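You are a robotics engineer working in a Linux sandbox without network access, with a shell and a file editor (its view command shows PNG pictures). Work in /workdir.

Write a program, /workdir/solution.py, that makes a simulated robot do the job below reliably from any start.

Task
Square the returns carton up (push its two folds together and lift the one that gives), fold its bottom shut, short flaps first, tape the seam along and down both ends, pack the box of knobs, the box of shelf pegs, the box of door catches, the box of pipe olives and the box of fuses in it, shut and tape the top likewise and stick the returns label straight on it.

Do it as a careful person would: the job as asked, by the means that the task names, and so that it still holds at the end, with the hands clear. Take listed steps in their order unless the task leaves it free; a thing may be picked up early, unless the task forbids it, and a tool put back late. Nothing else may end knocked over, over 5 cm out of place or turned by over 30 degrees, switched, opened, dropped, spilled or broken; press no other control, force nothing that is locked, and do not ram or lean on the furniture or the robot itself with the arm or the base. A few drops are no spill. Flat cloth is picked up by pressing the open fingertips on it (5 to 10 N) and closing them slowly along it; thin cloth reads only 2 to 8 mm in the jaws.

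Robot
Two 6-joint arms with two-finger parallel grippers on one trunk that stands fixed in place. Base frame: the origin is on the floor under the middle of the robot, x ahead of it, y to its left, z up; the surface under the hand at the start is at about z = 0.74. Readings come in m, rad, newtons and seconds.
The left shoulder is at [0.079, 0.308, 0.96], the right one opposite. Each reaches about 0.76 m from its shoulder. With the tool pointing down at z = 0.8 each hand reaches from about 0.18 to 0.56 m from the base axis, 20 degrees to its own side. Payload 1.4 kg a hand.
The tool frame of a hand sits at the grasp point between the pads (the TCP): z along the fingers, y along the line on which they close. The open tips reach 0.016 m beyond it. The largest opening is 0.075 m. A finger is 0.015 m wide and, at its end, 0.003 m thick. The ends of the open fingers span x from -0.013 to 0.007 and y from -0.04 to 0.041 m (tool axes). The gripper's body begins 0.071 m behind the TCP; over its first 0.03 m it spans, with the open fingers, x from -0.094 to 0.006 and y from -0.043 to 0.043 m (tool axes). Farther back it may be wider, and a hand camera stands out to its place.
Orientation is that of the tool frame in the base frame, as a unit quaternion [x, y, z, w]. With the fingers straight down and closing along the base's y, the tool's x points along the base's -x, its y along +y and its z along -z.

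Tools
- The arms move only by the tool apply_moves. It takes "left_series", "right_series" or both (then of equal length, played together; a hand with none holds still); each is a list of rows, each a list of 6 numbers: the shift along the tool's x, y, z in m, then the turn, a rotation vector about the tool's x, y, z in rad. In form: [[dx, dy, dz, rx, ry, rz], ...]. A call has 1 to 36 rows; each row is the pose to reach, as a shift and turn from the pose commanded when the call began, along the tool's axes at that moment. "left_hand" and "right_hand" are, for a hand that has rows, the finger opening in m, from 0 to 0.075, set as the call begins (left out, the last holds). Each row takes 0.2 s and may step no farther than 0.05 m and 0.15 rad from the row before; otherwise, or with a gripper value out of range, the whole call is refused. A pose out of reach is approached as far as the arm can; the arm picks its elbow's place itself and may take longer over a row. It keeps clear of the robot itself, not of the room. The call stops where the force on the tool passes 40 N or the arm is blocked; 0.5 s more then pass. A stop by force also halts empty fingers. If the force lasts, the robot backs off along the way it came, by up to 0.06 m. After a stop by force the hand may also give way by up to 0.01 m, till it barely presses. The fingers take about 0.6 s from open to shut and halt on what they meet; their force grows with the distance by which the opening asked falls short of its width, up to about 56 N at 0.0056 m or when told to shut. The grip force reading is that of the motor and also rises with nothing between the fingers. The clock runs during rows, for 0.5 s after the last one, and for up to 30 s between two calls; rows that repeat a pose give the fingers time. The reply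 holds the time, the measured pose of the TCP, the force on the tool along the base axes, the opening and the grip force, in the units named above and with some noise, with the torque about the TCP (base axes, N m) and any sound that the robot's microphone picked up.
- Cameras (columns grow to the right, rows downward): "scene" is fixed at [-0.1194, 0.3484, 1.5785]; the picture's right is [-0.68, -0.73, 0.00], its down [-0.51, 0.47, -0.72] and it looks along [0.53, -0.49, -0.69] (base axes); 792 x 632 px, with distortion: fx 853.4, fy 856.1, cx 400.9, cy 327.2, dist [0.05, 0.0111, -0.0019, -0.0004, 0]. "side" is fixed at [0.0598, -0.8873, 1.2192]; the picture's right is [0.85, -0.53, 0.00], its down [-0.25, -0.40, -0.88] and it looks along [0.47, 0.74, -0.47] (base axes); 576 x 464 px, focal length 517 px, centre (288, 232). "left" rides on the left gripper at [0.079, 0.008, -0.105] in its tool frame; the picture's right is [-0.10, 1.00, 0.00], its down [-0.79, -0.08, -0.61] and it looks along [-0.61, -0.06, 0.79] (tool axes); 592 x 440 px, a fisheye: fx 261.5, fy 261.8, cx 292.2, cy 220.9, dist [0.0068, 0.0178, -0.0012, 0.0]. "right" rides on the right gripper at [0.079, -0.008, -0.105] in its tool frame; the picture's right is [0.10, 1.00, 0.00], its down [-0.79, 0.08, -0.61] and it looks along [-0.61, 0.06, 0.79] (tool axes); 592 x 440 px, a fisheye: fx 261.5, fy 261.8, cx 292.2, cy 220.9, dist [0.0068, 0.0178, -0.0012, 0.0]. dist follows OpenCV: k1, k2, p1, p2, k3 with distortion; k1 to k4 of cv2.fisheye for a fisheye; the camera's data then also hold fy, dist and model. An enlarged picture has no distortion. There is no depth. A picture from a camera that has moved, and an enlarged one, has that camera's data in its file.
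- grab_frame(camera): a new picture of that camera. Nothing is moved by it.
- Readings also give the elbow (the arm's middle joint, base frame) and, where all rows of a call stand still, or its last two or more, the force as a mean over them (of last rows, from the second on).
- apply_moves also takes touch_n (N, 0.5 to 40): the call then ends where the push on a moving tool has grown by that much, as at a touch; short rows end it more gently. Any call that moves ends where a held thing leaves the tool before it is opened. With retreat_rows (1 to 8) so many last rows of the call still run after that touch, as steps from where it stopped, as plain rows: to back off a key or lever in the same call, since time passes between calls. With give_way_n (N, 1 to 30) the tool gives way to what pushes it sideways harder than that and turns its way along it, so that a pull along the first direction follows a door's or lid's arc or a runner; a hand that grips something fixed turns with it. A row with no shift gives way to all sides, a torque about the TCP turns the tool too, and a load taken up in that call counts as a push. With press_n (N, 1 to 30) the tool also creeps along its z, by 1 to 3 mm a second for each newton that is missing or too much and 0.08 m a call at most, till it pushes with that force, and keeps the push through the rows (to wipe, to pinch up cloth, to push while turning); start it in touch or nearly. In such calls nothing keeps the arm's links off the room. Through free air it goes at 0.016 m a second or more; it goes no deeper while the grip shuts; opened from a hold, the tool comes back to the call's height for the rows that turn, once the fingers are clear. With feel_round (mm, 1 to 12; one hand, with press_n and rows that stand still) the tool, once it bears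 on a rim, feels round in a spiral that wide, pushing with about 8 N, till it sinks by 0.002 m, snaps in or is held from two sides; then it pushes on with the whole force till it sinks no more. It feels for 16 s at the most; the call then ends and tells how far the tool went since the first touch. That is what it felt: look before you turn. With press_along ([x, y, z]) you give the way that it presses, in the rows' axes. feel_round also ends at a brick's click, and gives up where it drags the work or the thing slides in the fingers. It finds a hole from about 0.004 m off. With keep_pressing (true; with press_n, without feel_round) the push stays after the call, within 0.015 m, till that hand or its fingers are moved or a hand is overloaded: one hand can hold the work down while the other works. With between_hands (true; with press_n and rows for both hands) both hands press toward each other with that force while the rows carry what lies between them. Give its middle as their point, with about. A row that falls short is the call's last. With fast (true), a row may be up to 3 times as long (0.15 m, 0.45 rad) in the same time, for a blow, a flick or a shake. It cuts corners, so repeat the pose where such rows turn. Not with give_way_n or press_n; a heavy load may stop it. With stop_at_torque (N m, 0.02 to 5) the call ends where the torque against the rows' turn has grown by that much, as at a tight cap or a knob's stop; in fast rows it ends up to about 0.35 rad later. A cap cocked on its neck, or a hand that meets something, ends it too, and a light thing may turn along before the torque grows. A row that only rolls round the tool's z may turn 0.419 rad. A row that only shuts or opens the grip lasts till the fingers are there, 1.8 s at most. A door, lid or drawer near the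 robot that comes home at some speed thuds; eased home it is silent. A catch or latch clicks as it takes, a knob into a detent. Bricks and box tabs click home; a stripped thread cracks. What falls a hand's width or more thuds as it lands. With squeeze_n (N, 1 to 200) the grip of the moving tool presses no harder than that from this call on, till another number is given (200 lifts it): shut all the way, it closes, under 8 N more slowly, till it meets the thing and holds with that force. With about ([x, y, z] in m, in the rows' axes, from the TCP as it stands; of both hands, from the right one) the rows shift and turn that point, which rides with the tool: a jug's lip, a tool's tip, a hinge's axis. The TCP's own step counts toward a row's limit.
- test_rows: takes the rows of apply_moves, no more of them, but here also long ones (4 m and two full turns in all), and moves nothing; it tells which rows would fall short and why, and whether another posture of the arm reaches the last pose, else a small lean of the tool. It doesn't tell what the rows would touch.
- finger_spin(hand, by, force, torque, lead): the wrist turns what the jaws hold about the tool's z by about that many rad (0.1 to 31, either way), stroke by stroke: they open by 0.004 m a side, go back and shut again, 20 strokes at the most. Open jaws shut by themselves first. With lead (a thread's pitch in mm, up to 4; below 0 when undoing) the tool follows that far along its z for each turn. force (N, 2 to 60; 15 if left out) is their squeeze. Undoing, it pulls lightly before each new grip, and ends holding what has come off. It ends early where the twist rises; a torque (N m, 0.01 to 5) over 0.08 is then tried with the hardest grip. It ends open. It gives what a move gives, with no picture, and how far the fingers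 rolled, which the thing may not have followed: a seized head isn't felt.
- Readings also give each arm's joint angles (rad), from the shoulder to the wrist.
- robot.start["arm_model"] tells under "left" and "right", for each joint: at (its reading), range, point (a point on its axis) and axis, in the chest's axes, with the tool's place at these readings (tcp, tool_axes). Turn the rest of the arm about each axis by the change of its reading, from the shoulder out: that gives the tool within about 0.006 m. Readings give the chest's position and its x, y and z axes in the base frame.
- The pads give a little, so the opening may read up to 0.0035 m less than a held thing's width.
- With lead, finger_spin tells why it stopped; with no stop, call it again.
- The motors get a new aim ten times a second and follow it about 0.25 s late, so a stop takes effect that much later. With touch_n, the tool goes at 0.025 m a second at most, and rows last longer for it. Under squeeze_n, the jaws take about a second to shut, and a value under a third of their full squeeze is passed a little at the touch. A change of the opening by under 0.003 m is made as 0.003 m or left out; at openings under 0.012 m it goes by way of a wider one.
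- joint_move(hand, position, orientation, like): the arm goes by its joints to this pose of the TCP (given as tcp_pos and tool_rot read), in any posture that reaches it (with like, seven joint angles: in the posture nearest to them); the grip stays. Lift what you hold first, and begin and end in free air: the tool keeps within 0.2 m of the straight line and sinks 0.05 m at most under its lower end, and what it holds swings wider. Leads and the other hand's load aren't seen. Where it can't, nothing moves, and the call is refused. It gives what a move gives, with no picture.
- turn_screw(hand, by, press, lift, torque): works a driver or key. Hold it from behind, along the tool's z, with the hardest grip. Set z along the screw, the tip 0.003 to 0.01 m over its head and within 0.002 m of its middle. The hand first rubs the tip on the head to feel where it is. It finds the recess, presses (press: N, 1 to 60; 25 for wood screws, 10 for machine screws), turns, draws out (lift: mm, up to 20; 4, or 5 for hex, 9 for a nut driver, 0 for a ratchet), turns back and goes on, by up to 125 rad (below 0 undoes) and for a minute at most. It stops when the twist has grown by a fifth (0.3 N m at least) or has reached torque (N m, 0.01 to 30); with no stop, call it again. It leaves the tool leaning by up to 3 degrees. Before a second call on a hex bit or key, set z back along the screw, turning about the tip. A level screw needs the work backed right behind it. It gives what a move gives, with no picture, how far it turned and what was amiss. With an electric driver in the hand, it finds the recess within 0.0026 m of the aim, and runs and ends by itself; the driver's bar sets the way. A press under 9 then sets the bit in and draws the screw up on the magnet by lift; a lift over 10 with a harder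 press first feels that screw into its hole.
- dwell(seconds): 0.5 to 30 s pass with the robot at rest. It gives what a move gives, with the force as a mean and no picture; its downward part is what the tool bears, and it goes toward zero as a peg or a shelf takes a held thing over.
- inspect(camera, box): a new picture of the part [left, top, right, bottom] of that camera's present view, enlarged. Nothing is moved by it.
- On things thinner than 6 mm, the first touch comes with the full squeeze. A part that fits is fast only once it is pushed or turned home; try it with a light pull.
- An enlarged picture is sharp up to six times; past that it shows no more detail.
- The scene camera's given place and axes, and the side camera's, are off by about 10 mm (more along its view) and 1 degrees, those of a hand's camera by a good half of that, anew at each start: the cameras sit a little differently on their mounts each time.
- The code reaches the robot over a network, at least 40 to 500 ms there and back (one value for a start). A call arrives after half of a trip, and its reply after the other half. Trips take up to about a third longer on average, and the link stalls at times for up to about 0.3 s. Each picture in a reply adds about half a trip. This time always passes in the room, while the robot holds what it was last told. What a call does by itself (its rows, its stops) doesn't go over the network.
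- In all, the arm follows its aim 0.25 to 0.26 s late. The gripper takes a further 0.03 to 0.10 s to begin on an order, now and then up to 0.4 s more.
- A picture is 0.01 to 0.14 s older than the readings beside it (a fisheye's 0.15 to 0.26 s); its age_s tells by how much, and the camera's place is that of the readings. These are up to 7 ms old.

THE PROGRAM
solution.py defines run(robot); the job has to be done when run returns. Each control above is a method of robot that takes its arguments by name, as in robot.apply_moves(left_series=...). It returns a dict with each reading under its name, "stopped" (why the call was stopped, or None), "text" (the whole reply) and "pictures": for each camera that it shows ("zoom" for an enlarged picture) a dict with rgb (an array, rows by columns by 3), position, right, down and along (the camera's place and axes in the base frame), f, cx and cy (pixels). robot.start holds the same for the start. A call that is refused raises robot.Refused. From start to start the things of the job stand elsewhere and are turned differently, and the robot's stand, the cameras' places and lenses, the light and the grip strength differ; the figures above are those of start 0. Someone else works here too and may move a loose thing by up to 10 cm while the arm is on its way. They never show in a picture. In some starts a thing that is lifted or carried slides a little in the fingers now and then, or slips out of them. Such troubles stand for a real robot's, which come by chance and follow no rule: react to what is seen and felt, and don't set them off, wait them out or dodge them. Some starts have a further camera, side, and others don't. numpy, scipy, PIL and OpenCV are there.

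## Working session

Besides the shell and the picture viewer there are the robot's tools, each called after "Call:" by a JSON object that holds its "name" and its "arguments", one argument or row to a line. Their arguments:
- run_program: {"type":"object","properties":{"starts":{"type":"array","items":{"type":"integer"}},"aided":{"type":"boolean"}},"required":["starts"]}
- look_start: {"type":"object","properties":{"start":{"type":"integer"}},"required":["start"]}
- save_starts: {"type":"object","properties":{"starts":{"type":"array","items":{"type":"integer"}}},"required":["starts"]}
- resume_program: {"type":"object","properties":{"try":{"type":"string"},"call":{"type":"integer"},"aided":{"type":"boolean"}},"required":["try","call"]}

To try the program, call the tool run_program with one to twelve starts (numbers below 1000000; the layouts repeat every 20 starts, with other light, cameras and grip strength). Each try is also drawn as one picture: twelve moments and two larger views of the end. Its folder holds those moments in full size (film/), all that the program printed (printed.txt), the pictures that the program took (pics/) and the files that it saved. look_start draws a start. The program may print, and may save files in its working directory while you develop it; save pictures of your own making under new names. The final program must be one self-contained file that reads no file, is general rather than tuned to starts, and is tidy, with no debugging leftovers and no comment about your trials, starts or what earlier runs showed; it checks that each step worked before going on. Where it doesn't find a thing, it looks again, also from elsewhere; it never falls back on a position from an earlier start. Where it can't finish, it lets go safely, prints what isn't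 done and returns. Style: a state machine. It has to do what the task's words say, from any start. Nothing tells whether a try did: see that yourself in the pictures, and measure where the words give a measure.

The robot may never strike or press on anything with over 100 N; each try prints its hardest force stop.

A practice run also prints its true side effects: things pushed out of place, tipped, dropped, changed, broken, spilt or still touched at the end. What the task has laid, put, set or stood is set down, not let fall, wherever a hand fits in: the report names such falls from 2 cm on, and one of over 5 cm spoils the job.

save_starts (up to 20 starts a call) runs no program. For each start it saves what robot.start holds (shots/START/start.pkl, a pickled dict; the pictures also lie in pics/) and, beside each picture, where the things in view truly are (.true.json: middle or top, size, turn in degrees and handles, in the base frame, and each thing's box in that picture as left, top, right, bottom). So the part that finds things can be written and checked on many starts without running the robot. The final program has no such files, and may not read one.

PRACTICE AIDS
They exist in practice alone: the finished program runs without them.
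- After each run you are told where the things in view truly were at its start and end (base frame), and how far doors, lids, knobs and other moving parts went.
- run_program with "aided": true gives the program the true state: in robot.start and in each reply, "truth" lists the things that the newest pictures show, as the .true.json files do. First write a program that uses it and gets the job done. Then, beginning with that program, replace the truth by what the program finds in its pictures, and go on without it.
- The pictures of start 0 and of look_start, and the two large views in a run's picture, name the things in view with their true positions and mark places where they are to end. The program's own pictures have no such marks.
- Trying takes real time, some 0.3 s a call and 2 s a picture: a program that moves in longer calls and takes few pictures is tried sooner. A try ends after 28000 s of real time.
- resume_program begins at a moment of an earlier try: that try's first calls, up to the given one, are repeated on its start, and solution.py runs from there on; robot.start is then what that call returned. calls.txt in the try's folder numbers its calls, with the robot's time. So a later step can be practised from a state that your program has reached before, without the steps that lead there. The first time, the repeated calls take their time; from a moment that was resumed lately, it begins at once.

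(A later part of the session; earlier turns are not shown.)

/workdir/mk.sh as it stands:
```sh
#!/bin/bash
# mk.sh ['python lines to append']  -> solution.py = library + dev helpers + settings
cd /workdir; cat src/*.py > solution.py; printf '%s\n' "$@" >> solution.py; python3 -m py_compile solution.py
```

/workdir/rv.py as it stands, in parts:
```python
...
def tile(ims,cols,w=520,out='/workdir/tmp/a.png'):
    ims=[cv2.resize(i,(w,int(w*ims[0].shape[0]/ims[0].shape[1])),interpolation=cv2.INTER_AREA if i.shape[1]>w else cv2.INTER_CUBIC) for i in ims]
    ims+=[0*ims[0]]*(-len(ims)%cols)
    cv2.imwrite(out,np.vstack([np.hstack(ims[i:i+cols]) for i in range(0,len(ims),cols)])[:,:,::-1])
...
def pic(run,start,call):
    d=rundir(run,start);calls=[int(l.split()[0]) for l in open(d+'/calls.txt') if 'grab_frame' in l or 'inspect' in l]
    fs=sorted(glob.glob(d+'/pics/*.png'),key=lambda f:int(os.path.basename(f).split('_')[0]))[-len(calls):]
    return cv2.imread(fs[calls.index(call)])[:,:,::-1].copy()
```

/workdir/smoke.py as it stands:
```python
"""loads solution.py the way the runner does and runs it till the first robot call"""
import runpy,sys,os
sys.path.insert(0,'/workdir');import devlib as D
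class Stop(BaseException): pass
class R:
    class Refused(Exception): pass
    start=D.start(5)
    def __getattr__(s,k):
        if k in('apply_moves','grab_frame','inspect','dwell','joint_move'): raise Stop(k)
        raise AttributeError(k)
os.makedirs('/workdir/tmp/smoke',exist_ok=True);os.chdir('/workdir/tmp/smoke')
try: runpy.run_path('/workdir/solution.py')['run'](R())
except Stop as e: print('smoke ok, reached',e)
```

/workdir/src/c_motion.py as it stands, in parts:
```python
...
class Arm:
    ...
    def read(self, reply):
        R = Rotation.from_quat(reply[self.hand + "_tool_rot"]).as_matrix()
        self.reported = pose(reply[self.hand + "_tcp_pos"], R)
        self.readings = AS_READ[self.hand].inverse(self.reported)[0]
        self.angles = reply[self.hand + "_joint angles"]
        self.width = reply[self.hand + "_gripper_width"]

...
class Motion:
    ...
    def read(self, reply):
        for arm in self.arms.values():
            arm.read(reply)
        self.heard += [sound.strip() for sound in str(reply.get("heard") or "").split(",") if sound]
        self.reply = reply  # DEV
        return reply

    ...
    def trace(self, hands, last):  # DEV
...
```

```bash
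cd /workdir && cat > tmp/q7.py <<'E'
import re,glob,collections,numpy as np
for f in sorted(glob.glob('runs/06[5-9]*/trace.txt')+glob.glob('runs/07*/trace.txt')+glob.glob('runs/08*/trace.txt')):
    L=open(f).read().split('\n')
    for i,l in enumerate(L):
        if 'plan turn the carton over' not in l: continue
        out=[];last=None
        for j in range(i,min(i+45,len(L))):
            if 'clasp misses' in L[j]: last=j
            if '===' in L[j]: break
        if last is None: continue
        for l2 in L[last+1:last+4]:
            out.append(' '.join(m for m in re.findall(r'e=(\[[-\d,]+\])',l2)))
        big=max(abs(int(v)) for v in re.findall(r'-?\d+',' '.join(out)) or [0])
        print(f[5:17],L[last].split('misses')[1],'|'.join(out), L[i-2].split('clasp left')[-1][-34:], '<<<' if big>20 else '')
E
./py tmp/q7.py | cut -c1-200
```

```text
065_start181  [[0.2, 0.2, 0.7], [-0.2, -0.2, -0.3]] [-7,-2,6] [2,-3,-6]|[5,-14,40] [-9,15,-7]|[14,-26,69] [-7,19,20]  0.024 0.7 [ 0.66 -0.66 -0.34] <<<
065_start187  [[0.3, 0.3, -2.5], [-0.0, -0.0, 1.1]] [-5,0,3] [1,-3,-1]|[-5,2,6] [2,-1,1]|[1,3,3] [1,-4,2]  0.015 0.7 [ 0.47 -0.81 -0.34] 
065_start189  [[0.2, 0.2, -1.5], [0.4, 0.3, 0.0]] [-7,-1,4] [3,-2,-2]|[-5,3,4] [5,0,0]|[-1,2,4] [4,-1,1]  0.012 0.7 [ 0.47 -0.81 -0.34] 
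065_start193  [[-0.6, -0.6, -3.6], [1.3, 1.3, 0.6]] [-1,-2,-1] [2,-3,1]|[-5,0,-4] [2,-1,1]|[0,0,2] [3,-3,2]  0.014 0.7 [ 0.47 -0.81 -0.34] 
065_start195  [[1.4, 1.1, -3.9], [0.2, 0.2, 0.2]] [-4,0,-5] [0,-1,0]|[-2,4,-8] [1,1,5]|[2,1,2] [0,-3,2]  0.014 0.7 [ 0.47 -0.81 -0.34] 
065_start197  [[-0.3, -0.2, 0.1], [-0.1, -0.1, 0.5]] [-2,3,-1] [0,-3,-2]|[-1,6,-3] [2,0,3]|[3,5,5] [2,-3,2]  0.014 0.7 [ 0.24 -0.91 -0.34] 
065_start200  [[0.8, 0.7, 0.1], [0.5, 0.4, 0.2]] [-7,-2,4] [2,-2,0]|[-6,1,3] [2,0,2]|[-1,0,5] [3,-3,1]  0.012 0.7 [ 0.47 -0.81 -0.34] 
065_start202  [[0.5, 0.4, -3.2], [-0.6, -0.5, -2.5]] [10,-19,37] [-15,23,0]|[12,-19,44] [-19,23,2]|[23,-35,96] [-22,31,0]  0.013 0.7 [ 0.66 -0.66 -0.34] <<<
065_start206  [[-0.1, -0.1, 0.4], [0.8, 0.7, 1.6]] [-4,-3,8] [0,2,-1]|[9,-19,53] [-16,18,-4]|[20,-33,94] [-16,27,-2]  0.013 0.7 [ 0.66 -0.66 -0.34] <<<
065_start212  [[0.9, 0.7, -1.7], [0.3, 0.2, 0.6]] [7,-14,33] [-7,20,0]|[9,-18,53] [-16,18,-4]|[20,-36,96] [-17,26,0]  0.013 0.7 [ 0.66 -0.66 -0.34] <<<
065_start216  [[1.0, 0.8, 0.0], [0.6, 0.5, -0.9]] [-5,0,3] [1,-1,-1]|[-4,2,4] [1,-1,1]|[0,2,5] [1,-2,-2]  0.018 0.7 [ 0.47 -0.81 -0.34] 
065_start219  [[-0.0, -0.0, -2.4], [0.4, 0.3, 0.3]] [-4,2,-5] [1,-1,2]|[-1,5,-8] [2,1,4]|[4,3,4] [0,-5,0]  0.013 0.7 [ 0.24 -0.91 -0.34] 
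068_start223  [[1.3, 1.2, -1.2], [0.4, 0.3, 0.7]] [-4,-1,4] [2,-1,1]|[-4,1,4] [3,-1,0]|[2,2,5] [2,-2,6]  0.013 0.7 [ 0.47 -0.81 -0.34] 
068_start224  [[-0.8, -0.6, -1.5], [1.0, 0.8, 1.2]] [-3,3,0] [2,-5,-1]|[-2,5,0] [4,-2,3]|[1,3,5] [2,-6,2]  0.014 0.7 [ 0.24 -0.91 -0.34] 
068_start226  [[1.0, 0.9, 0.2], [0.3, 0.3, -0.2]] [8,-18,37] [-12,27,2]|[8,-20,50] [-15,20,-1]|[12,-28,57] [-17,28,1]  0.013 0.7 [ 0.66 -0.66 -0.34] <<<
068_start231  [[0.7, 0.6, 0.6], [0.6, 0.5, 1.2]] [-8,-5,9] [4,-2,0]|[-9,-4,13] [2,-3,-1]|[-4,-2,7] [1,-5,4]  0.013 0.7 [ 0.47 -0.81 -0.34] 
068_start233  [[-2.4, -1.9, -0.3], [1.3, 1.1, -0.8]] [2,2,-5] [1,-4,0]|[-6,1,-8] [2,-1,4]|[3,4,3] [0,-3,1]  0.014 0.7 [ 0.25 -0.95 -0.17] 
068_start237  [[-0.8, -0.7, -0.8], [-0.0, -0.0, 2.6]] [-3,2,-11] [2,-3,6]|[-2,7,-12] [1,0,7]|[1,3,-1] [1,-5,8]  0.014 0.7 [ 0.25 -0.95 -0.17] 
068_start238  [[-0.7, -0.5, -0.4], [0.7, 0.5, 1.3]] [-5,-2,9] [1,-4,-2]|[-5,1,14] [3,-2,-1]|[0,2,8] [2,-3,2]  0.013 0.7 [ 0.66 -0.66 -0.34] 
068_start245  [[0.7, 0.6, -0.7], [-0.1, -0.1, 1.0]] [-4,-1,7] [1,-3,-3]|[-6,3,3] [1,1,3]|[1,5,5] [0,-2,2]  0.014 0.7 [ 0.47 -0.81 -0.34] 
068_start247  [[0.9, 0.7, 0.4], [0.8, 0.7, -0.3]] [-7,-4,7] [2,-2,-2]|[-7,-2,7] [3,-1,0]|[-4,-2,3] [3,-2,5]  0.014 0.7 [ 0.47 -0.81 -0.34] 
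068_start250  [[1.0, 0.8, 0.1], [0.9, 0.7, 0.5]] [-6,1,5] [2,-2,0]|[-4,2,8] [3,-1,0]|[1,1,8] [3,-4,3]  0.013 0.7 [ 0.47 -0.81 -0.34] 
070_start226  [[1.1, 1.0, 0.6], [0.4, 0.3, 1.3]] |[-4,-2,3] [-1,-4,-4]|  0.013 0.7 [ 0.66 -0.66 -0.34] 
071_start226  [[1.1, 1.1, -1.1], [0.0, 0.0, -0.4]] |[-6,-5,7] [3,-2,-3]|  0.7 [ 0.43 -0.75 -0.5 ] 0.31 0.44 
073_start266  [[1.6, 1.3, -2.0], [0.2, 0.2, -1.8]] [-8,1,3] [3,-4,-1]|[-6,4,7] [5,-3,1]|[-4,3,4] [4,-6,0]  0.7 [ 0.61 -0.61 -0.5 ] 0.33 0.38 
073_start268  [[1.0, 0.7, -1.3], [0.8, 0.6, 1.6]] [-7,-1,2] [2,-3,-1]|[-9,2,2] [3,2,2]|[-4,0,3] [2,-2,2]  0.7 [ 0.43 -0.75 -0.5 ] 0.37 0.35 
073_start269  [[0.0, 0.0, 0.9], [0.2, 0.2, -0.2]] [-6,1,6] [3,-3,-2]|[-5,4,6] [5,0,2]|[-1,6,4] [3,-2,2]  0.7 [ 0.43 -0.75 -0.5 ] 0.36 0.37 
073_start273  [[0.6, 0.6, -0.3], [0.8, 0.7, -0.8]] [17,-18,48] [-30,30,9]|[17,-23,54] [-22,23,10]|[31,-35,88] [-32,34,10]  0.7 [ 0.43 -0.75 -0.5 ] 0.31 0.44 <<<
073_start274  [[0.9, 0.8, 0.5], [0.1, 0.1, -1.5]] [-6,-1,1] [4,-3,-1]|[-6,4,2] [3,-1,-1]|[-3,2,3] [4,-5,-1] 13 0.7 [ 0.61 -0.61 -0.5 ] 0.3 0.4 
073_start275  [[2.0, 1.8, -1.7], [-0.1, -0.1, 1.1]] [-6,0,0] [2,-2,-1]|[-4,5,3] [2,-1,3]|[-2,4,4] [1,-4,0] 17 0.7 [ 0.61 -0.61 -0.5 ] 0.3 0.4 
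073_start281  [[0.3, 0.3, -3.8], [-0.4, -0.4, -1.1]] [-5,1,1] [1,-3,-3]|[-5,4,-1] [1,1,1]|[2,2,7] [1,-6,4]  0.7 [ 0.47 -0.81 -0.34] 0.27 0.33 
073_start282  [[1.8, 1.5, -0.8], [0.2, 0.2, -0.8]] [-9,-4,6] [3,-4,-2]|[-11,-1,6] [2,-2,0]|[-5,-1,4] [3,-5,2]  0.7 [ 0.43 -0.75 -0.5 ] 0.35 0.38 
073_start287  [[-0.3, -0.3, 0.8], [-0.8, -0.6, -2.4]] [-7,-1,10] [1,-5,-6]|[-7,1,16] [1,-5,-3]|[-2,3,9] [1,-5,0]  0.7 [ 0.43 -0.75 -0.5 ] 0.35 0.38 
073_start292  [[-0.4, -0.4, 1.9], [0.5, 0.5, 0.0]] [-4,0,5] [2,-3,2]|[-2,8,1] [1,-1,3]|[2,6,6] [1,-3,-4] 7 0.7 [ 0.43 -0.75 -0.5 ] 0.3 0.45 
073_start296  [[1.2, 1.2, -0.3], [0.2, 0.2, -0.9]] [-6,-3,2] [2,1,2]|[-6,-1,5] [3,-1,1]|[-1,0,4] [0,-4,-1] 7 0.7 [ 0.43 -0.75 -0.5 ] 0.3 0.46 
073_start299  [[-0.2, -0.2, -0.5], [0.5, 0.4, 1.0]] [-7,-1,5] [3,-3,0]|[-5,3,7] [3,-3,0]|[0,3,9] [3,-5,0]  0.7 [ 0.43 -0.75 -0.5 ] 0.34 0.39 
081_start316  [[-0.2, -0.2, -1.8], [0.9, 0.7, 1.0]] [-9,-2,1] [1,-3,-1]|[-8,0,4] [4,0,3]|[-5,1,1] [1,-2,2]  0.7 [ 0.43 -0.75 -0.5 ] 0.37 0.35 
081_start317  [[-0.1, -0.1, -0.4], [-0.2, -0.1, -0.1]] [-5,1,12] [3,-7,-2]|[-6,3,13] [3,-7,1]|[-2,5,10] [3,-6,3]  0.7 [ 0.43 -0.75 -0.5 ] 0.34 0.39 
081_start318  [[0.4, 0.3, 0.3], [0.7, 0.6, -0.3]] [-9,-3,8] [3,-1,-2]|[-11,-2,9] [2,-1,-3]|[-3,1,5] [2,-3,3]  0.7 [ 0.43 -0.75 -0.5 ] 0.32 0.42 
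081_start319  [[0.3, 0.2, -0.8], [0.8, 0.6, 1.4]] [-4,-1,3] [2,-5,3]|[-2,5,4] [2,-3,2]|[3,4,7] [1,-5,1]  0.7 [ 0.43 -0.75 -0.5 ] 0.35 0.38 
081_start322  [[0.8, 0.6, 0.6], [0.2, 0.2, 0.6]] [-5,-2,4] [1,-2,1]|[-6,2,2] [0,0,1]|[-1,1,5] [0,-3,4]  0.7 [ 0.43 -0.75 -0.5 ] 0.35 0.38 
081_start333  [[0.5, 0.4, -1.7], [-0.1, -0.1, -0.5]] [21,-17,55] [-30,28,6]|[19,-22,59] [-22,23,13]|[32,-36,97] [-35,34,7]  0.7 [ 0.43 -0.75 -0.5 ] 0.31 0.44 <<<
081_start334  [[1.8, 1.5, -0.5], [0.1, 0.1, -0.1]] [-9,-4,4] [5,-3,0]|[-10,-1,7] [4,-1,1]|[-6,3,1] [3,0,8] 7 0.7 [ 0.43 -0.75 -0.5 ] 0.34 0.4 
081_start335  [[0.6, 0.5, -3.7], [0.4, 0.3, 0.8]] [-5,-2,-5] [2,-1,1]|[-2,3,-4] [2,0,5]|[2,1,2] [2,-3,7]  0.7 [ 0.43 -0.75 -0.5 ] 0.32 0.42 
081_start351  [[0.2, 0.2, -1.9], [0.5, 0.4, 0.7]] [-10,0,1] [0,-3,-2]|[-8,2,4] [2,-1,1]|[-1,0,8] [2,-6,2]  0.7 [ 0.43 -0.75 -0.5 ] 0.34 0.39 
081_start368  [[0.3, 0.3, 0.8], [1.0, 0.8, 0.7]] [-8,-1,5] [1,-3,-2]|[-10,0,8] [3,-1,2]|[-4,0,6] [2,-4,-1]  0.7 [ 0.43 -0.75 -0.5 ] 0.35 0.38 
```

```bash
cd /workdir && cat > tmp/q8.py <<'E'
from rv import *
ims=[]
for s in (333,317):
    fs=sorted(glob.glob(f'runs/081_start{s}/see/*hang.jpg'))
    ims+=[cv2.imread(f)[100:560,130:700,::-1].copy() for f in fs]
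    if s==333: ims.append(pic('081',333,451)[100:560,130:700].copy())
tile(ims,3,520)
E
./py tmp/q8.py; grep -n "def wall_finger" -A22 src/j_carton.py; grep -n "CLASP" src/*.py | head -3; sed -n 436,446p runs/081_start333/calls.txt | cut -c1-200
```

```text
72:def wall_finger(hand, R, half, lines, force=0.0, off=0.0):
73-    """A closed hand on its side of a carton that reaches some way along some lines: its poses and its push."""
74-    out = -SIDE[hand] * axis(lines, 0)
75-    return tip_at(origin(lines) + out * (half - 0.001 + off), R), force * (0.06 * Z - out)
76-
77-
78-class Folding(Boxing):
79-    def choose_site(self, ideal, behind):
80-        """A place for the carton near the ideal ones (a table of x, y and heading), with some room behind."""
81-        (front, _), _ = self.table
82-        xs, ys, yaws = ideal
83-        x, y, yaw = choices(xs[0] + np.arange(-0.03, 0.1, 0.005), ys[0] + np.arange(-0.07, 0.07, 0.005), np.arange(-66, -40, 2))
84-        sites = lying(x, y, TABLE, rad(yaw))
85-        foot = at(sites, vec(*choices((-1, 1), (-1, 1)), 0)[:, 0] * (LENGTH / 2, WIDTH / 2, 0))
86-        swing = at(sites, ground((-0.13, 0.13), (-0.1, behind), 0.05, 0.02).reshape(-1, 3))
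87-        fixed = off_blocks(swing, self.blocks((*FIXTURES, "carton", *BOXES))).min(1)
88-        cost = (np.abs(x - xs[0]) + 0.7 * np.abs(y - np.interp(x, xs, ys)) + 0.002 * np.abs(yaw - np.interp(x, xs, yaws)))[:, 0]
89-        cost += 5 * np.maximum(front - 0.03 - foot[..., 0].min(1), 0) + 5 * np.maximum(0.015 - fixed, 0)
90-        site = sites[np.argmin(cost), 0]
91-        note("site", origin(site).round(3), deg(yaw_of(axis(site, 0))).round(), cost.min().round(3))  # DEV
92-        return site
93-
94-    def keep_out(self):
src/j_carton.py:8:FOLD_PUSH, HARD_PUSH, CLASP = 13, 27, 8.5
src/j_carton.py:464:                poses, push = wall_finger(hand, R, half, line, CLASP)
src/j_carton.py:496:    def carry(self, fingers, lines, force=CLASP, off=0.0, speed=0.05, hold=0):
436 691.3 s apply_moves
437 693.7 s apply_moves
438 698.1 s apply_moves
439 698.6 s grab_frame
440 702.2 s apply_moves
441 702.7 s grab_frame
442 708.5 s apply_moves
443 711.7 s apply_moves
444 712.8 s joint_move
445 714.0 s joint_move
446 715.2 s apply_moves
```

View /workdir/tmp/a.png

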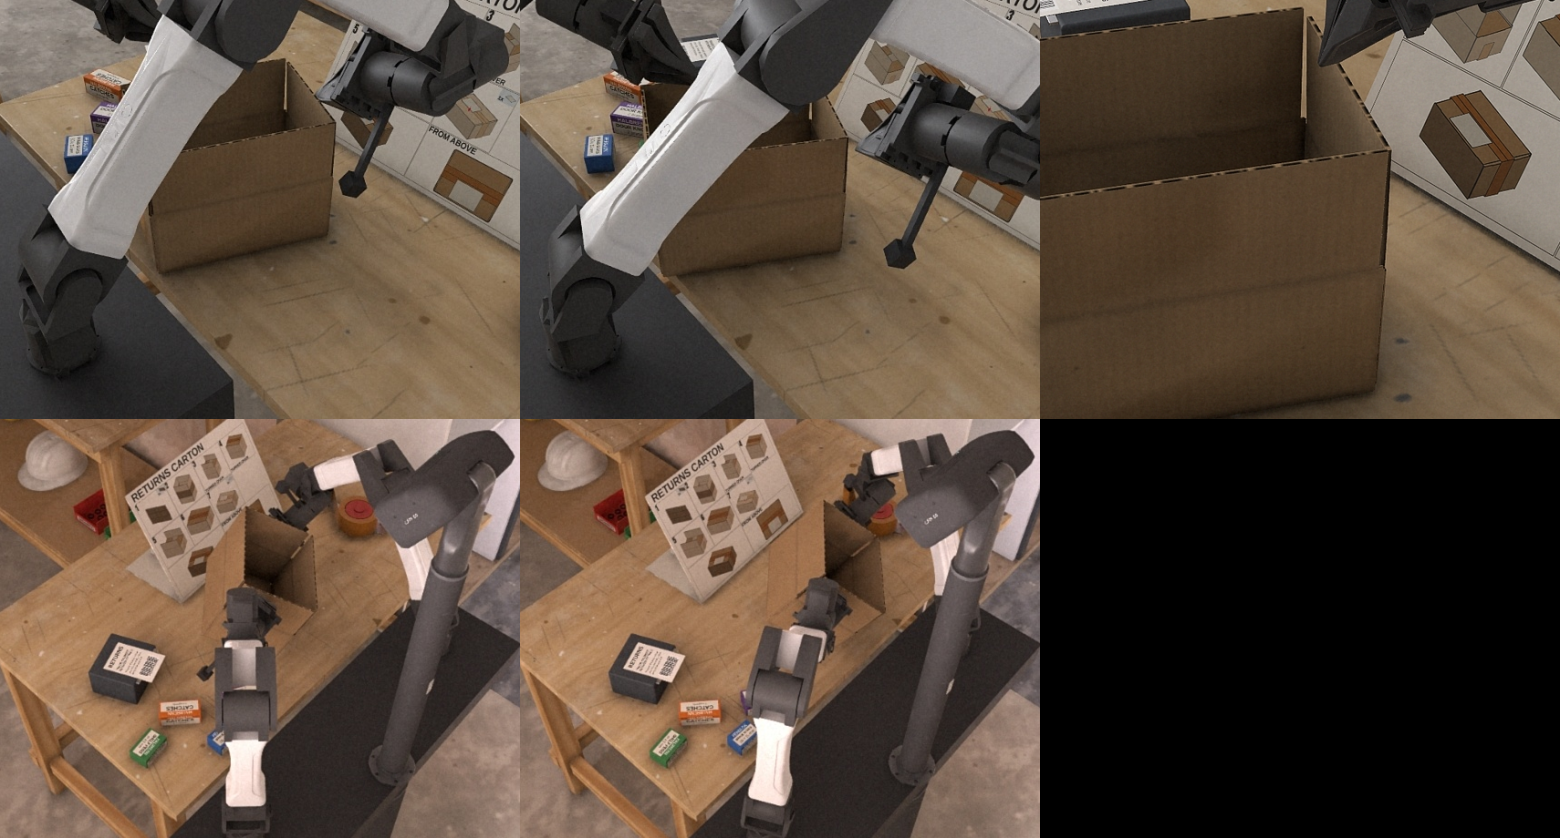

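```bash
cd /workdir && ./mk.sh 'RESUME="081"' 'STOP=("PACK",)' 'def EXPERIMENT(job):
    real = job.carry
    def carry(fingers, lines, force=CLASP, off=0.0, speed=0.05, hold=0):
        if hold != 4: return real(fingers, lines, force, off, speed, hold)
        start = level(job.carton.T @ pose((0, 0.024 * np.sign(at(inv(job.carton.T), origin(lines[0]))[1]), 0.04)), origin(job.carton.T @ pose((0, 0, 0.04)))[2])
        L = chained(start, lines)
        for c in ("left", "right"): job.robot.grab_frame(camera=c)
        for i in range(3):
            for s in (0.33, 0.66, 1):
                real(fingers, between(L[i], L[i + 1], s), force, off, speed, 0)
                note("   tips", [(1000 * at(inv(L[0]), at(a.now, TIP))).round().tolist() for a in job.arms.values()])
                for c in ("left", "right", "side"): job.robot.grab_frame(camera=c)
        raise SystemExit
    job.carry = carry
    job.run()' && ./py smoke.py
```

```text
Traceback (most recent call last):
  File "/workdir/smoke.py", line 12, in <module>
    try: runpy.run_path('/workdir/solution.py')['run'](R())
         ~~~~~~~~~~~~~~~~~~~~~~~~~~~~~~~~~~~~~~~~~~~~~^^^^^
  File "/workdir/solution.py", line 3545, in run
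    try: (EXPERIMENT or Job.run)(job)
         ~~~~~~~~~~~~~~~~~~~~~~~^^^^^
  File "/workdir/solution.py", line 3565, in EXPERIMENT
    job.run()
    ~~~~~~~^^
  File "/workdir/solution.py", line 3362, in run
    if self.checkpoint(): return  # DEV
       ~~~~~~~~~~~~~~~^^
  File "/workdir/solution.py", line 3520, in checkpoint
    with open(f"cp_{self.calls():04d}_{self.state.name}.pkl", "wb") as f: pickle.dump({"t": t, "call": self.calls(), "job": plain(self)}, f)
                                                                          ~~~~~~~~~~~^^^^^^^^^^^^^^^^^^^^^^^^^^^^^^^^^^^^^^^^^^^^^^^^^^^^^^^
AttributeError: Can't get local object 'EXPERIMENT.<locals>.carry'
```

Call:
{"name": "resume_program", "arguments": {
  "try": "081_start333",
  "call": 421,
  "aided": true
}}

```text
start 333: the program crashed; ended at 668 s after 0 calls; force stops 0; side effects: none; picture: runs/082_start333/film.png
truly, at the start (base frame, m): returns carton middle [0.362, -0.171, 0.742], turned -79.0 degrees; box of knobs middle [0.525, 0.057, 0.758], turned -89.0 degrees; returns carton inside top [0.318, -0.18, 0.828], turned -79.0 degrees; box of shelf pegs middle [0.335, 0.051, 0.755], turned 55.0 degrees; box of door catches middle [0.417, 0.268, 0.757], turned 106.0 degrees; box of pipe olives middle [0.443, 0.054, 0.756], turned -95.0 degrees; box of fuses middle [0.616, 0.065, 0.754], turned -147.0 degrees; returns label middle [0.536, 0.209, 0.815], turned -112.0 degrees; returns carton front bottom flap middle [0.27, -0.189, 0.742], turned to 0.0 degrees (shut 90.0, open 0.0); returns carton left bottom flap middle [0.267, -0.154, 0.749], turned to 0.0 degrees (shut 90.0, open 0.0); returns carton left wall middle [0.355, -0.136, 0.749], turned to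 2.0 degrees (shut 90.0, open 0.0); returns carton back bottom flap middle [0.304, -0.356, 0.752], turned to 0.0 degrees (shut 90.0, open 0.0); returns carton back wall middle [0.396, -0.337, 0.752], turned to 178.0 degrees (shut 90.0, open 0.0); returns carton front top flap middle [0.454, -0.152, 0.742], turned to 0.0 degrees (shut 90.0, open 0.0); returns carton left top flap middle [0.443, -0.118, 0.749], turned to 0.0 degrees (shut 90.0, open 0.0); returns carton right bottom flap middle [0.314, -0.389, 0.745], turned to -0.0 degrees (shut 90.0, open 0.0)
truly, at the end (base frame, m): returns carton middle [0.363, -0.199, 0.876], turned -47.0 degrees; box of knobs middle [0.373, 0.157, 0.758], turned -56.0 degrees; returns carton inside top [0.426, -0.14, 0.921], turned -47.0 degrees; box of shelf pegs middle [0.335, 0.051, 0.755], turned 55.0 degrees; box of door catches middle [0.417, 0.268, 0.757], turned 106.0 degrees; box of pipe olives middle [0.276, 0.118, 0.756], turned -120.0 degrees; box of fuses middle [0.282, -0.651, 0.754], turned 91.0 degrees; returns label middle [0.536, 0.209, 0.815], turned -112.0 degrees; returns carton right wall middle [0.51, -0.229, 0.876], turned to 89.7 degrees (shut 90.0, open 0.0); returns carton right bottom flap middle [0.481, -0.198, 0.917], turned to 98.0 degrees (shut 90.0, open 0.0); returns carton front bottom flap middle [0.395, -0.17, 0.927], turned to 90.3 degrees (shut 90.0, open 0.0); returns carton right top flap middle [0.51, -0.229, 0.787], turned to 0.0 degrees (shut 90.0, open 0.0); returns carton front top flap middle [0.364, -0.198, 0.783], turned to 1.7 degrees (shut 90.0, open 0.0); returns carton back bottom flap middle [0.459, -0.11, 0.927], turned to 90.3 degrees (shut 90.0, open 0.0); returns carton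 left wall middle [0.344, -0.051, 0.876], turned to 89.7 degrees (shut 90.0, open 0.0); returns carton left bottom flap middle [0.373, -0.083, 0.923], turned to 90.4 degrees (shut 90.0, open 0.0)
truly, parts that move: returns carton front bottom flap turns from 90 (shut) to 0 (open) degrees: 0 at the start, -5.8 to 90.3 on the way, 90.3 at the end; returns carton left bottom flap turns from 90 (shut) to 0 (open) degrees: 0 at the start, -0.1 to 142 on the way, 90.4 at the end; returns carton left wall turns from 90 (shut) to 0 (open) degrees: 2 at the start, 2 to 135 on the way, 89.7 at the end; returns carton back bottom flap turns from 90 (shut) to 0 (open) degrees: 0 at the start, -6.6 to 90.4 on the way, 90.3 at the end; returns carton back wall turns from 90 (shut) to 0 (open) degrees: 178 at the start, 45 to 178 on the way, 90.3 at the end; returns carton front top flap turns from 90 (shut) to 0 (open) degrees: 0 at the start, 0 to 1.9 on the way, 1.7 at the end; returns carton left top flap turns from 90 (shut) to 0 (open) degrees: 0 at the start, -0.1 to 0 on the way, -0.1 at the end; returns carton right bottom flap turns from 90 (shut) to 0 (open) degrees: -0 at the start, -0.6 to 161.2 on the way, 98 at the end
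Traceback (most recent call last):
  File "solution.py", line 3545, in run
    try: (EXPERIMENT or Job.run)(job)
         ~~~~~~~~~~~~~~~~~~~~~~~^^^^^
  File "solution.py", line 3565, in EXPERIMENT
    job.run()
    ~~~~~~~^^
  File "solution.py", line 3362, in run
    if self.checkpoint(): return  # DEV
       ~~~~~~~~~~~~~~~^^
  File "solution.py", line 3520, in checkpoint
    with open(f"cp_{self.calls():04d}_{self.state.name}.pkl", "wb") as f: pickle.dump({"t": t, "call": self.calls(), "job": plain(self)}, f)
                                                                          ~~~~~~~~~~~^^^^^^^^^^^^^^^^^^^^^^^^^^^^^^^^^^^^^^^^^^^^^^^^^^^^^^^
AttributeError: Can't get local object 'EXPERIMENT.<locals>.carry'
```

```bash
cd /workdir && ./mk.sh 'RESUME="081"' 'STOP=("PACK",)' 'def EXPERIMENT(job):
    real = job.carry
    def carry(fingers, lines, force=CLASP, off=0.0, speed=0.05, hold=0):
        if hold != 4: return real(fingers, lines, force, off, speed, hold)
        start = level(job.carton.T @ pose((0, 0.024 * np.sign(at(inv(job.carton.T), origin(lines[0]))[1]), 0.04)), origin(job.carton.T @ pose((0, 0, 0.04)))[2])
        start[:3, :3] = lines[0, :3, :3]
        L = chained(start, lines)
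        for c in ("left", "right"): job.robot.grab_frame(camera=c)
        for i in range(3):
            for s in (0.33, 0.66, 1):
                real(fingers, between(L[i], L[i + 1], s), force, off, speed, 0)
                note("   tips", [(1000 * at(inv(L[0]), at(a.now, TIP))).round().tolist() for a in job.arms.values()])
                for c in ("left", "right", "side"): job.robot.grab_frame(camera=c)
        raise SystemExit
    if job.state is State.SURVEY: raise SystemExit
    job.carry = carry
    job.turn()' && ./py smoke.py
```

```text
(no output)
```

Call:
{"name": "resume_program", "arguments": {
  "try": "081_start333",
  "call": 421,
  "aided": true
}}

```text
start 333: the program crashed; ended at 680 s after 8 calls; force stops 0; side effects: none; picture: runs/083_start333/film.png
truly, at the start (base frame, m): returns carton middle [0.362, -0.171, 0.742], turned -79.0 degrees; box of knobs middle [0.525, 0.057, 0.758], turned -89.0 degrees; returns carton inside top [0.318, -0.18, 0.828], turned -79.0 degrees; box of shelf pegs middle [0.335, 0.051, 0.755], turned 55.0 degrees; box of door catches middle [0.417, 0.268, 0.757], turned 106.0 degrees; box of pipe olives middle [0.443, 0.054, 0.756], turned -95.0 degrees; box of fuses middle [0.616, 0.065, 0.754], turned -147.0 degrees; returns label middle [0.536, 0.209, 0.815], turned -112.0 degrees; returns carton front bottom flap middle [0.27, -0.189, 0.742], turned to 0.0 degrees (shut 90.0, open 0.0); returns carton left bottom flap middle [0.267, -0.154, 0.749], turned to 0.0 degrees (shut 90.0, open 0.0); returns carton left wall middle [0.355, -0.136, 0.749], turned to 2.0 degrees (shut 90.0, open 0.0); returns carton back bottom flap middle [0.304, -0.356, 0.752], turned to 0.0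 degrees (shut 90.0, open 0.0); returns carton back wall middle [0.396, -0.337, 0.752], turned to 178.0 degrees (shut 90.0, open 0.0); returns carton front top flap middle [0.454, -0.152, 0.742], turned to 0.0 degrees (shut 90.0, open 0.0); returns carton left top flap middle [0.443, -0.118, 0.749], turned to 0.0 degrees (shut 90.0, open 0.0); returns carton right bottom flap middle [0.314, -0.389, 0.745], turned to -0.0 degrees (shut 90.0, open 0.0)
truly, at the end (base frame, m): returns carton middle [0.363, -0.199, 0.876], turned -47.0 degrees; box of knobs middle [0.373, 0.157, 0.758], turned -56.0 degrees; returns carton inside top [0.426, -0.14, 0.921], turned -47.0 degrees; box of shelf pegs middle [0.335, 0.051, 0.755], turned 55.0 degrees; box of door catches middle [0.417, 0.268, 0.757], turned 106.0 degrees; box of pipe olives middle [0.276, 0.118, 0.756], turned -120.0 degrees; box of fuses middle [0.282, -0.651, 0.754], turned 91.0 degrees; returns label middle [0.536, 0.209, 0.815], turned -112.0 degrees; returns carton left wall middle [0.344, -0.051, 0.876], turned to 89.7 degrees (shut 90.0, open 0.0); returns carton right wall middle [0.51, -0.229, 0.876], turned to 89.7 degrees (shut 90.0, open 0.0); returns carton left top flap middle [0.344, -0.051, 0.787], turned to -0.1 degrees (shut 90.0, open 0.0); returns carton right top flap middle [0.51, -0.229, 0.787], turned to 0.0 degrees (shut 90.0, open 0.0); returns carton right bottom flap middle [0.481, -0.198, 0.917], turned to 98.0 degrees (shut 90.0, open 0.0); returns carton left bottom flap middle [0.373, -0.083, 0.923], turned to 90.4 degrees (shut 90.0, open 0.0); returns carton front top flap middle [0.364, -0.198, 0.783], turned to 1.7 degrees (shut 90.0, open 0.0); returns carton front bottom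 flap middle [0.395, -0.17, 0.927], turned to 90.3 degrees (shut 90.0, open 0.0)
truly, parts that move: returns carton front bottom flap turns from 90 (shut) to 0 (open) degrees: 0 at the start, 0 to 90.3 on the way, 90.3 at the end; returns carton left bottom flap turns from 90 (shut) to 0 (open) degrees: 0 at the start, 0 to 90.4 on the way, 90.4 at the end; returns carton left wall turns from 90 (shut) to 0 (open) degrees: 2 at the start, 2 to 89.7 on the way, 89.7 at the end; returns carton back bottom flap turns from 90 (shut) to 0 (open) degrees: 0 at the start, 0 to 90.3 on the way, 90.3 at the end; returns carton back wall turns from 90 (shut) to 0 (open) degrees: 178 at the start, 178 to 178 on the way, 178 at the end; returns carton front top flap turns from 90 (shut) to 0 (open) degrees: 0 at the start, 0 to 1.7 on the way, 1.7 at the end; returns carton left top flap turns from 90 (shut) to 0 (open) degrees: 0 at the start, -0.1 to 0 on the way, -0.1 at the end; returns carton right bottom flap turns from 90 (shut) to 0 (open) degrees: -0 at the start, -0 to 98 on the way, 98 at the end
Traceback (most recent call last):
  File "solution.py", line 3545, in run
    try: (EXPERIMENT or Job.run)(job)
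         ~~~~~~~~~~~~~~~~~~~~~~~^^^^^
  File "solution.py", line 3567, in EXPERIMENT
    job.turn()
    ~~~~~~~~^^
  File "solution.py", line 3411, in turn
    self.turn_over()
    ~~~~~~~~~~~~~~^^
  File "solution.py", line 2778, in turn_over
    self.clasp(fingers, pivot)
    ~~~~~~~~~~^^^^^^^^^^^^^^^^
  File "solution.py", line 2722, in clasp
    self.confirm_carton()
    ~~~~~~~~~~~~~~~~~~~^^
  File "solution.py", line 1726, in confirm_carton
    self.watch(hands)
    ~~~~~~~~~~^^^^^^^
  File "solution.py", line 1663, in watch
    self.show("watch", views, fit)  # DEV
    ~~~~~~~~~^^^^^^^^^^^^^^^^^^^^^
  File "solution.py", line 3516, in show
    pickle.dump({"job": plain(self), "views": plain(views), "fit": plain(t), "images": [cv2.imencode(".jpg", v.rgb, [cv2.IMWRITE_JPEG_QUALITY, 97, cv2.IMWRITE_JPEG_SAMPLING_FACTOR, cv2.IMWRITE_JPEG_SAMPLING_FACTOR_444])[1] for v in views]}, f)
    ~~~~~~~~~~~^^^^^^^^^^^^^^^^^^^^^^^^^^^^^^^^^^^^^^^^^^^^^^^^^^^^^^^^^^^^^^^^^^^^^^^^^^^^^^^^^^^^^^^^^^^^^^^^^^^^^^^^^^^^^^^^^^^^^^^^^^^^^^^^^^^^^^^^^^^^^^^^^^^^^^^^^^^^^^^^^^^^^^^^^^^^^^^^^^^^^^^^^^^^^^^^^^^^^^^^^^^^^^^^^^^^^^^^^^^^^^^^^^^^
AttributeError: Can't get local object 'EXPERIMENT.<locals>.carry'
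```

```bash
cd /workdir && ./mk.sh 'RESUME="081"' 'STOP=("PACK",)' 'def EXPERIMENT(job):
    real = job.carry
    def carry(self, fingers, lines, force=CLASP, off=0.0, speed=0.05, hold=0):
        if hold != 4: return real(fingers, lines, force, off, speed, hold)
        start = job.carton.T @ pose((0, 0.024 * np.sign(at(inv(job.carton.T), origin(lines[0]))[1]), 0.04))
        start[:3, :3] = lines[0, :3, :3]
        L = chained(start, lines)
        for c in ("left", "right"): job.robot.grab_frame(camera=c)
        for i in range(3):
            for s in (0.33, 0.66, 1):
                real(fingers, between(L[i], L[i + 1], s), force, off, speed, 0)
                note("   tips", [(1000 * at(inv(L[0]), at(a.now, TIP))).round().tolist() for a in job.arms.values()])
                for c in ("left", "right", "side"): job.robot.grab_frame(camera=c)
        raise SystemExit
    if job.state is State.SURVEY: raise SystemExit
    Job.carry = carry
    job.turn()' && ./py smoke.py
```

```text
(no output)
```

Call:
{"name": "resume_program", "arguments": {
  "try": "081_start333",
  "call": 421,
  "aided": true
}}

```text
start 333: the program ran to its end; ended at 727 s after 54 calls; force stops 0; side effects: rt carton right top is still touched; picture: runs/084_start333/film.png
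truly, at the start (base frame, m): returns carton middle [0.362, -0.171, 0.742], turned -79.0 degrees; box of knobs middle [0.525, 0.057, 0.758], turned -89.0 degrees; returns carton inside top [0.318, -0.18, 0.828], turned -79.0 degrees; box of shelf pegs middle [0.335, 0.051, 0.755], turned 55.0 degrees; box of door catches middle [0.417, 0.268, 0.757], turned 106.0 degrees; box of pipe olives middle [0.443, 0.054, 0.756], turned -95.0 degrees; box of fuses middle [0.616, 0.065, 0.754], turned -147.0 degrees; returns label middle [0.536, 0.209, 0.815], turned -112.0 degrees; returns carton front bottom flap middle [0.27, -0.189, 0.742], turned to 0.0 degrees (shut 90.0, open 0.0); returns carton left bottom flap middle [0.267, -0.154, 0.749], turned to 0.0 degrees (shut 90.0, open 0.0); returns carton left wall middle [0.355, -0.136, 0.749], turned to 2.0 degrees (shut 90.0, open 0.0); returns carton back bottom flap middle [0.304, -0.356, 0.752], turned to 0.0 degrees (shut 90.0, open 0.0); returns carton back wall middle [0.396, -0.337, 0.752], turned to 178.0 degrees (shut 90.0, open 0.0); returns carton front top flap middle [0.454, -0.152, 0.742], turned to 0.0 degrees (shut 90.0, open 0.0); returns carton left top flap middle [0.443, -0.118, 0.749], turned to 0.0 degrees (shut 90.0, open 0.0); returns carton right bottom flap middle [0.314, -0.389, 0.745], turned to -0.0 degrees (shut 90.0, open 0.0)
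truly, at the end (base frame, m): returns carton middle [0.432, -0.058, 0.792], turned -37.0 degrees; box of knobs middle [0.373, 0.157, 0.758], turned -56.0 degrees; box of shelf pegs middle [0.333, 0.052, 0.755], turned 51.0 degrees; box of door catches middle [0.417, 0.268, 0.757], turned 106.0 degrees; box of pipe olives middle [0.276, 0.118, 0.756], turned -120.0 degrees; box of fuses middle [0.282, -0.651, 0.754], turned 91.0 degrees; returns label middle [0.536, 0.209, 0.815], turned -112.0 degrees; returns carton right top flap middle [0.477, -0.2, 0.882], turned to 1.4 degrees (shut 90.0, open 0.0); returns carton front top flap middle [0.432, -0.058, 0.886], turned to -0.1 degrees (shut 90.0, open 0.0); returns carton left top flap middle [0.287, -0.059, 0.882], turned to 8.2 degrees (shut 90.0, open 0.0); returns carton right wall middle [0.478, -0.2, 0.792], turned to 89.7 degrees (shut 90.0, open 0.0); returns carton back top flap middle [0.329, -0.198, 0.886], turned to -0.0 degrees (shut 90.0, open 0.0); returns carton right bottom flap middle [0.443, -0.175, 0.748], turned to 93.3 degrees (shut 90.0, open 0.0); returns carton left wall middle [0.282, -0.055, 0.792], turned to 89.7 degrees (shut 90.0, open 0.0); returns carton back wall middle [0.329, -0.198, 0.792], turned to 90.3 degrees (shut 90.0, open 0.0); returns carton front bottom flap middle [0.406, -0.092, 0.742], turned to 90.2 degrees (shut 90.0, open 0.0)
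truly, parts that move: returns carton front bottom flap turns from 90 (shut) to 0 (open) degrees: 0 at the start, 0 to 90.3 on the way, 90.2 at the end; returns carton left bottom flap turns from 90 (shut) to 0 (open) degrees: 0 at the start, 0 to 90.4 on the way, 89.9 at the end; returns carton left wall turns from 90 (shut) to 0 (open) degrees: 2 at the start, 2 to 89.7 on the way, 89.7 at the end; returns carton back bottom flap turns from 90 (shut) to 0 (open) degrees: 0 at the start, 0 to 90.3 on the way, 90.3 at the end; returns carton back wall turns from 90 (shut) to 0 (open) degrees: 178 at the start, 90.3 to 178 on the way, 90.3 at the end; returns carton front top flap turns from 90 (shut) to 0 (open) degrees: 0 at the start, -0.1 to 1.7 on the way, -0.1 at the end; returns carton left top flap turns from 90 (shut) to 0 (open) degrees: 0 at the start, -0.1 to 8.2 on the way, 8.2 at the end; returns carton right bottom flap turns from 90 (shut) to 0 (open) degrees: -0 at the start, -0 to 98 on the way, 93.3 at the end
```

```bash
cd /workdir; cut -c1-200 runs/084_start333/trace.txt | sed 's/^ *//' | tail -34; ls runs/084_start333/pics | tail -32 | tr '\n' ' '
```

```text
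clasp right 0.011 0.7 [ 0.24  0.91 -0.34] 0.27 0.82
plan turn the carton over: 0.0108 (1 of 1)
[423] t=673.4 l p=[325,16,879] e=[0,0,0] a=0 F=[1,0,2] w=0 r p=[466,-342,925] e=[0,0,0] a=0 F=[-2,3,0] w=0
[425] t=676.9 l p=[295,-34,844] e=[-1,1,-1] a=0 F=[0,0,2] w=0 r p=[508,-284,843] e=[1,0,1] a=1 F=[-2,1,0] w=0
see watch [429] sc+si+le+ri share 0.94 m 0.94 n 503 0.89/1.00/0.86/0.99 p [ 0.425 -0.141  0.876] wall [ 0.489 -0.082  0.876] yaw -47.0 up -1.00 corner 90 flaps [0, 2, 0, 0] TRUE [0.363, -0.199, 0.87
see rival [429] sc+si+le+ri share 0.79 m 0.79 n 576 0.72/0.81/0.70/0.90 p [ 0.425 -0.141  0.792] wall [ 0.362 -0.2    0.793] yaw -47.2 up 1.00 corner 90 flaps [0, 1, 1, 1] TRUE [0.363, -0.199, 0.876
[430] t=681.6 l p=[310,-48,842] e=[0,1,-2] a=0 F=[-2,0,0] w=0 r p=[491,-268,840] e=[-3,1,-2] a=1 F=[-1,1,0] w=0
[431] t=682.9 l p=[310,-49,842] e=[0,0,-2] a=0 F=[0,0,-1] w=0 r p=[495,-268,843] e=[1,1,1] a=0 F=[-2,1,-1] w=0
[432] t=684.3 l p=[314,-53,841] e=[-2,3,-4] a=1 F=[-2,2,2] w=0 r p=[489,-264,841] e=[2,-3,-1] a=1 F=[2,-2,0] w=0
[433] t=686.8 l p=[313,-52,838] e=[-3,3,-6] a=2 F=[-7,8,0] w=0 r p=[490,-263,838] e=[3,-2,-4] a=2 F=[5,-6,-2] w=0
clasp misses [[0.1, 0.0, -6.4], [0.7, 0.7, -3.8]]
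[434] t=688.7 l p=[310,-47,842] e=[-1,3,-3] a=1 F=[1,-2,-1] w=0 r p=[492,-266,844] e=[-1,1,2] a=1 F=[0,-1,0] w=0
[435] t=689.9 l p=[310,-48,844] e=[-2,3,0] a=1 F=[0,-1,-1] w=0 r p=[487,-266,841] e=[-4,0,-1] a=1 F=[2,-2,-1] w=0
[436] t=691.1 l p=[313,-52,845] e=[-4,4,1] a=1 F=[-2,2,0] w=0 r p=[487,-264,845] e=[0,-2,3] a=1 F=[2,-2,-1] w=0
[437] t=693.6 l p=[313,-51,843] e=[-4,5,-2] a=2 F=[-8,9,0] w=0 r p=[488,-263,843] e=[1,-1,1] a=2 F=[7,-7,-2] w=0
clasp misses [[0.7, 0.7, -2.0], [0.0, 0.0, 0.9]]
[440] t=696.4 l p=[319,-50,857] e=[-2,2,4] a=0 F=[-7,8,-2] w=0 r p=[493,-262,851] e=[3,-4,0] a=2 F=[6,-6,-2] w=0
tips [[-125.0, 5.0, 13.0], [128.0, 4.0, 9.0]]
[444] t=700.0 l p=[322,-47,868] e=[-2,2,5] a=0 F=[-7,7,-1] w=0 r p=[498,-259,863] e=[4,-4,3] a=2 F=[4,-5,-2] w=0
tips [[-125.0, 10.0, 24.0], [128.0, 10.0, 21.0]]
[448] t=703.4 l p=[325,-44,877] e=[-3,2,6] a=0 F=[-7,8,-1] w=0 r p=[500,-256,872] e=[2,-4,2] a=1 F=[7,-8,-2] w=0
tips [[-126.0, 14.0, 33.0], [128.0, 14.0, 30.0]]
[452] t=707.0 l p=[329,-41,887] e=[-3,0,8] a=0 F=[-8,8,-2] w=0 r p=[505,-252,878] e=[2,-5,2] a=2 F=[7,-9,-3] w=0
tips [[-125.0, 19.0, 42.0], [128.0, 20.0, 36.0]]
[456] t=710.6 l p=[334,-36,891] e=[-3,1,5] a=0 F=[-7,7,-2] w=0 r p=[509,-248,886] e=[1,-5,2] a=1 F=[6,-6,-1] w=0
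tips [[-125.0, 26.0, 46.0], [128.0, 26.0, 44.0]]
[460] t=714.2 l p=[340,-32,899] e=[-3,0,6] a=0 F=[-7,6,-2] w=0 r p=[515,-243,893] e=[3,-5,3] a=2 F=[5,-7,-2] w=0
tips [[-124.0, 33.0, 54.0], [128.0, 34.0, 51.0]]
[464] t=717.9 l p=[344,-28,908] e=[-2,0,6] a=0 F=[-6,8,-1] w=0 r p=[519,-240,899] e=[3,-6,0] a=2 F=[5,-6,-2] w=0
tips [[-124.0, 39.0, 63.0], [129.0, 38.0, 57.0]]
[468] t=721.5 l p=[371,-47,967] e=[22,-22,57] a=12 F=[-2,0,-2] w=0 r p=[487,-204,916] e=[-33,27,9] a=11 F=[0,0,0] w=0
tips [[-91.0, 46.0, 125.0], [79.0, 39.0, 75.0]]
[472] t=725.0 l p=[374,-42,973] e=[21,-21,55] a=11 F=[0,0,-1] w=0 r p=[491,-200,924] e=[-32,27,8] a=11 F=[-1,-1,-1] w=0
tips [[-92.0, 52.0, 132.0], [79.0, 45.0, 83.0]]
506_side.json 506_side.png 508_left.json 508_left.png 509_right.json 509_right.png 510_side.json 510_side.png 512_left.json 512_left.png 513_right.json 513_right.png 514_side.json 514_side.png 516_left.json 516_left.png 517_right.json 517_right.png 518_side.json 518_side.png 520_left.json 520_left.png 521_right.json 521_right.png 522_side.json 522_side.png 524_left.json 524_left.png 525_right.json 525_right.png 526_side.json 526_side.png 
```

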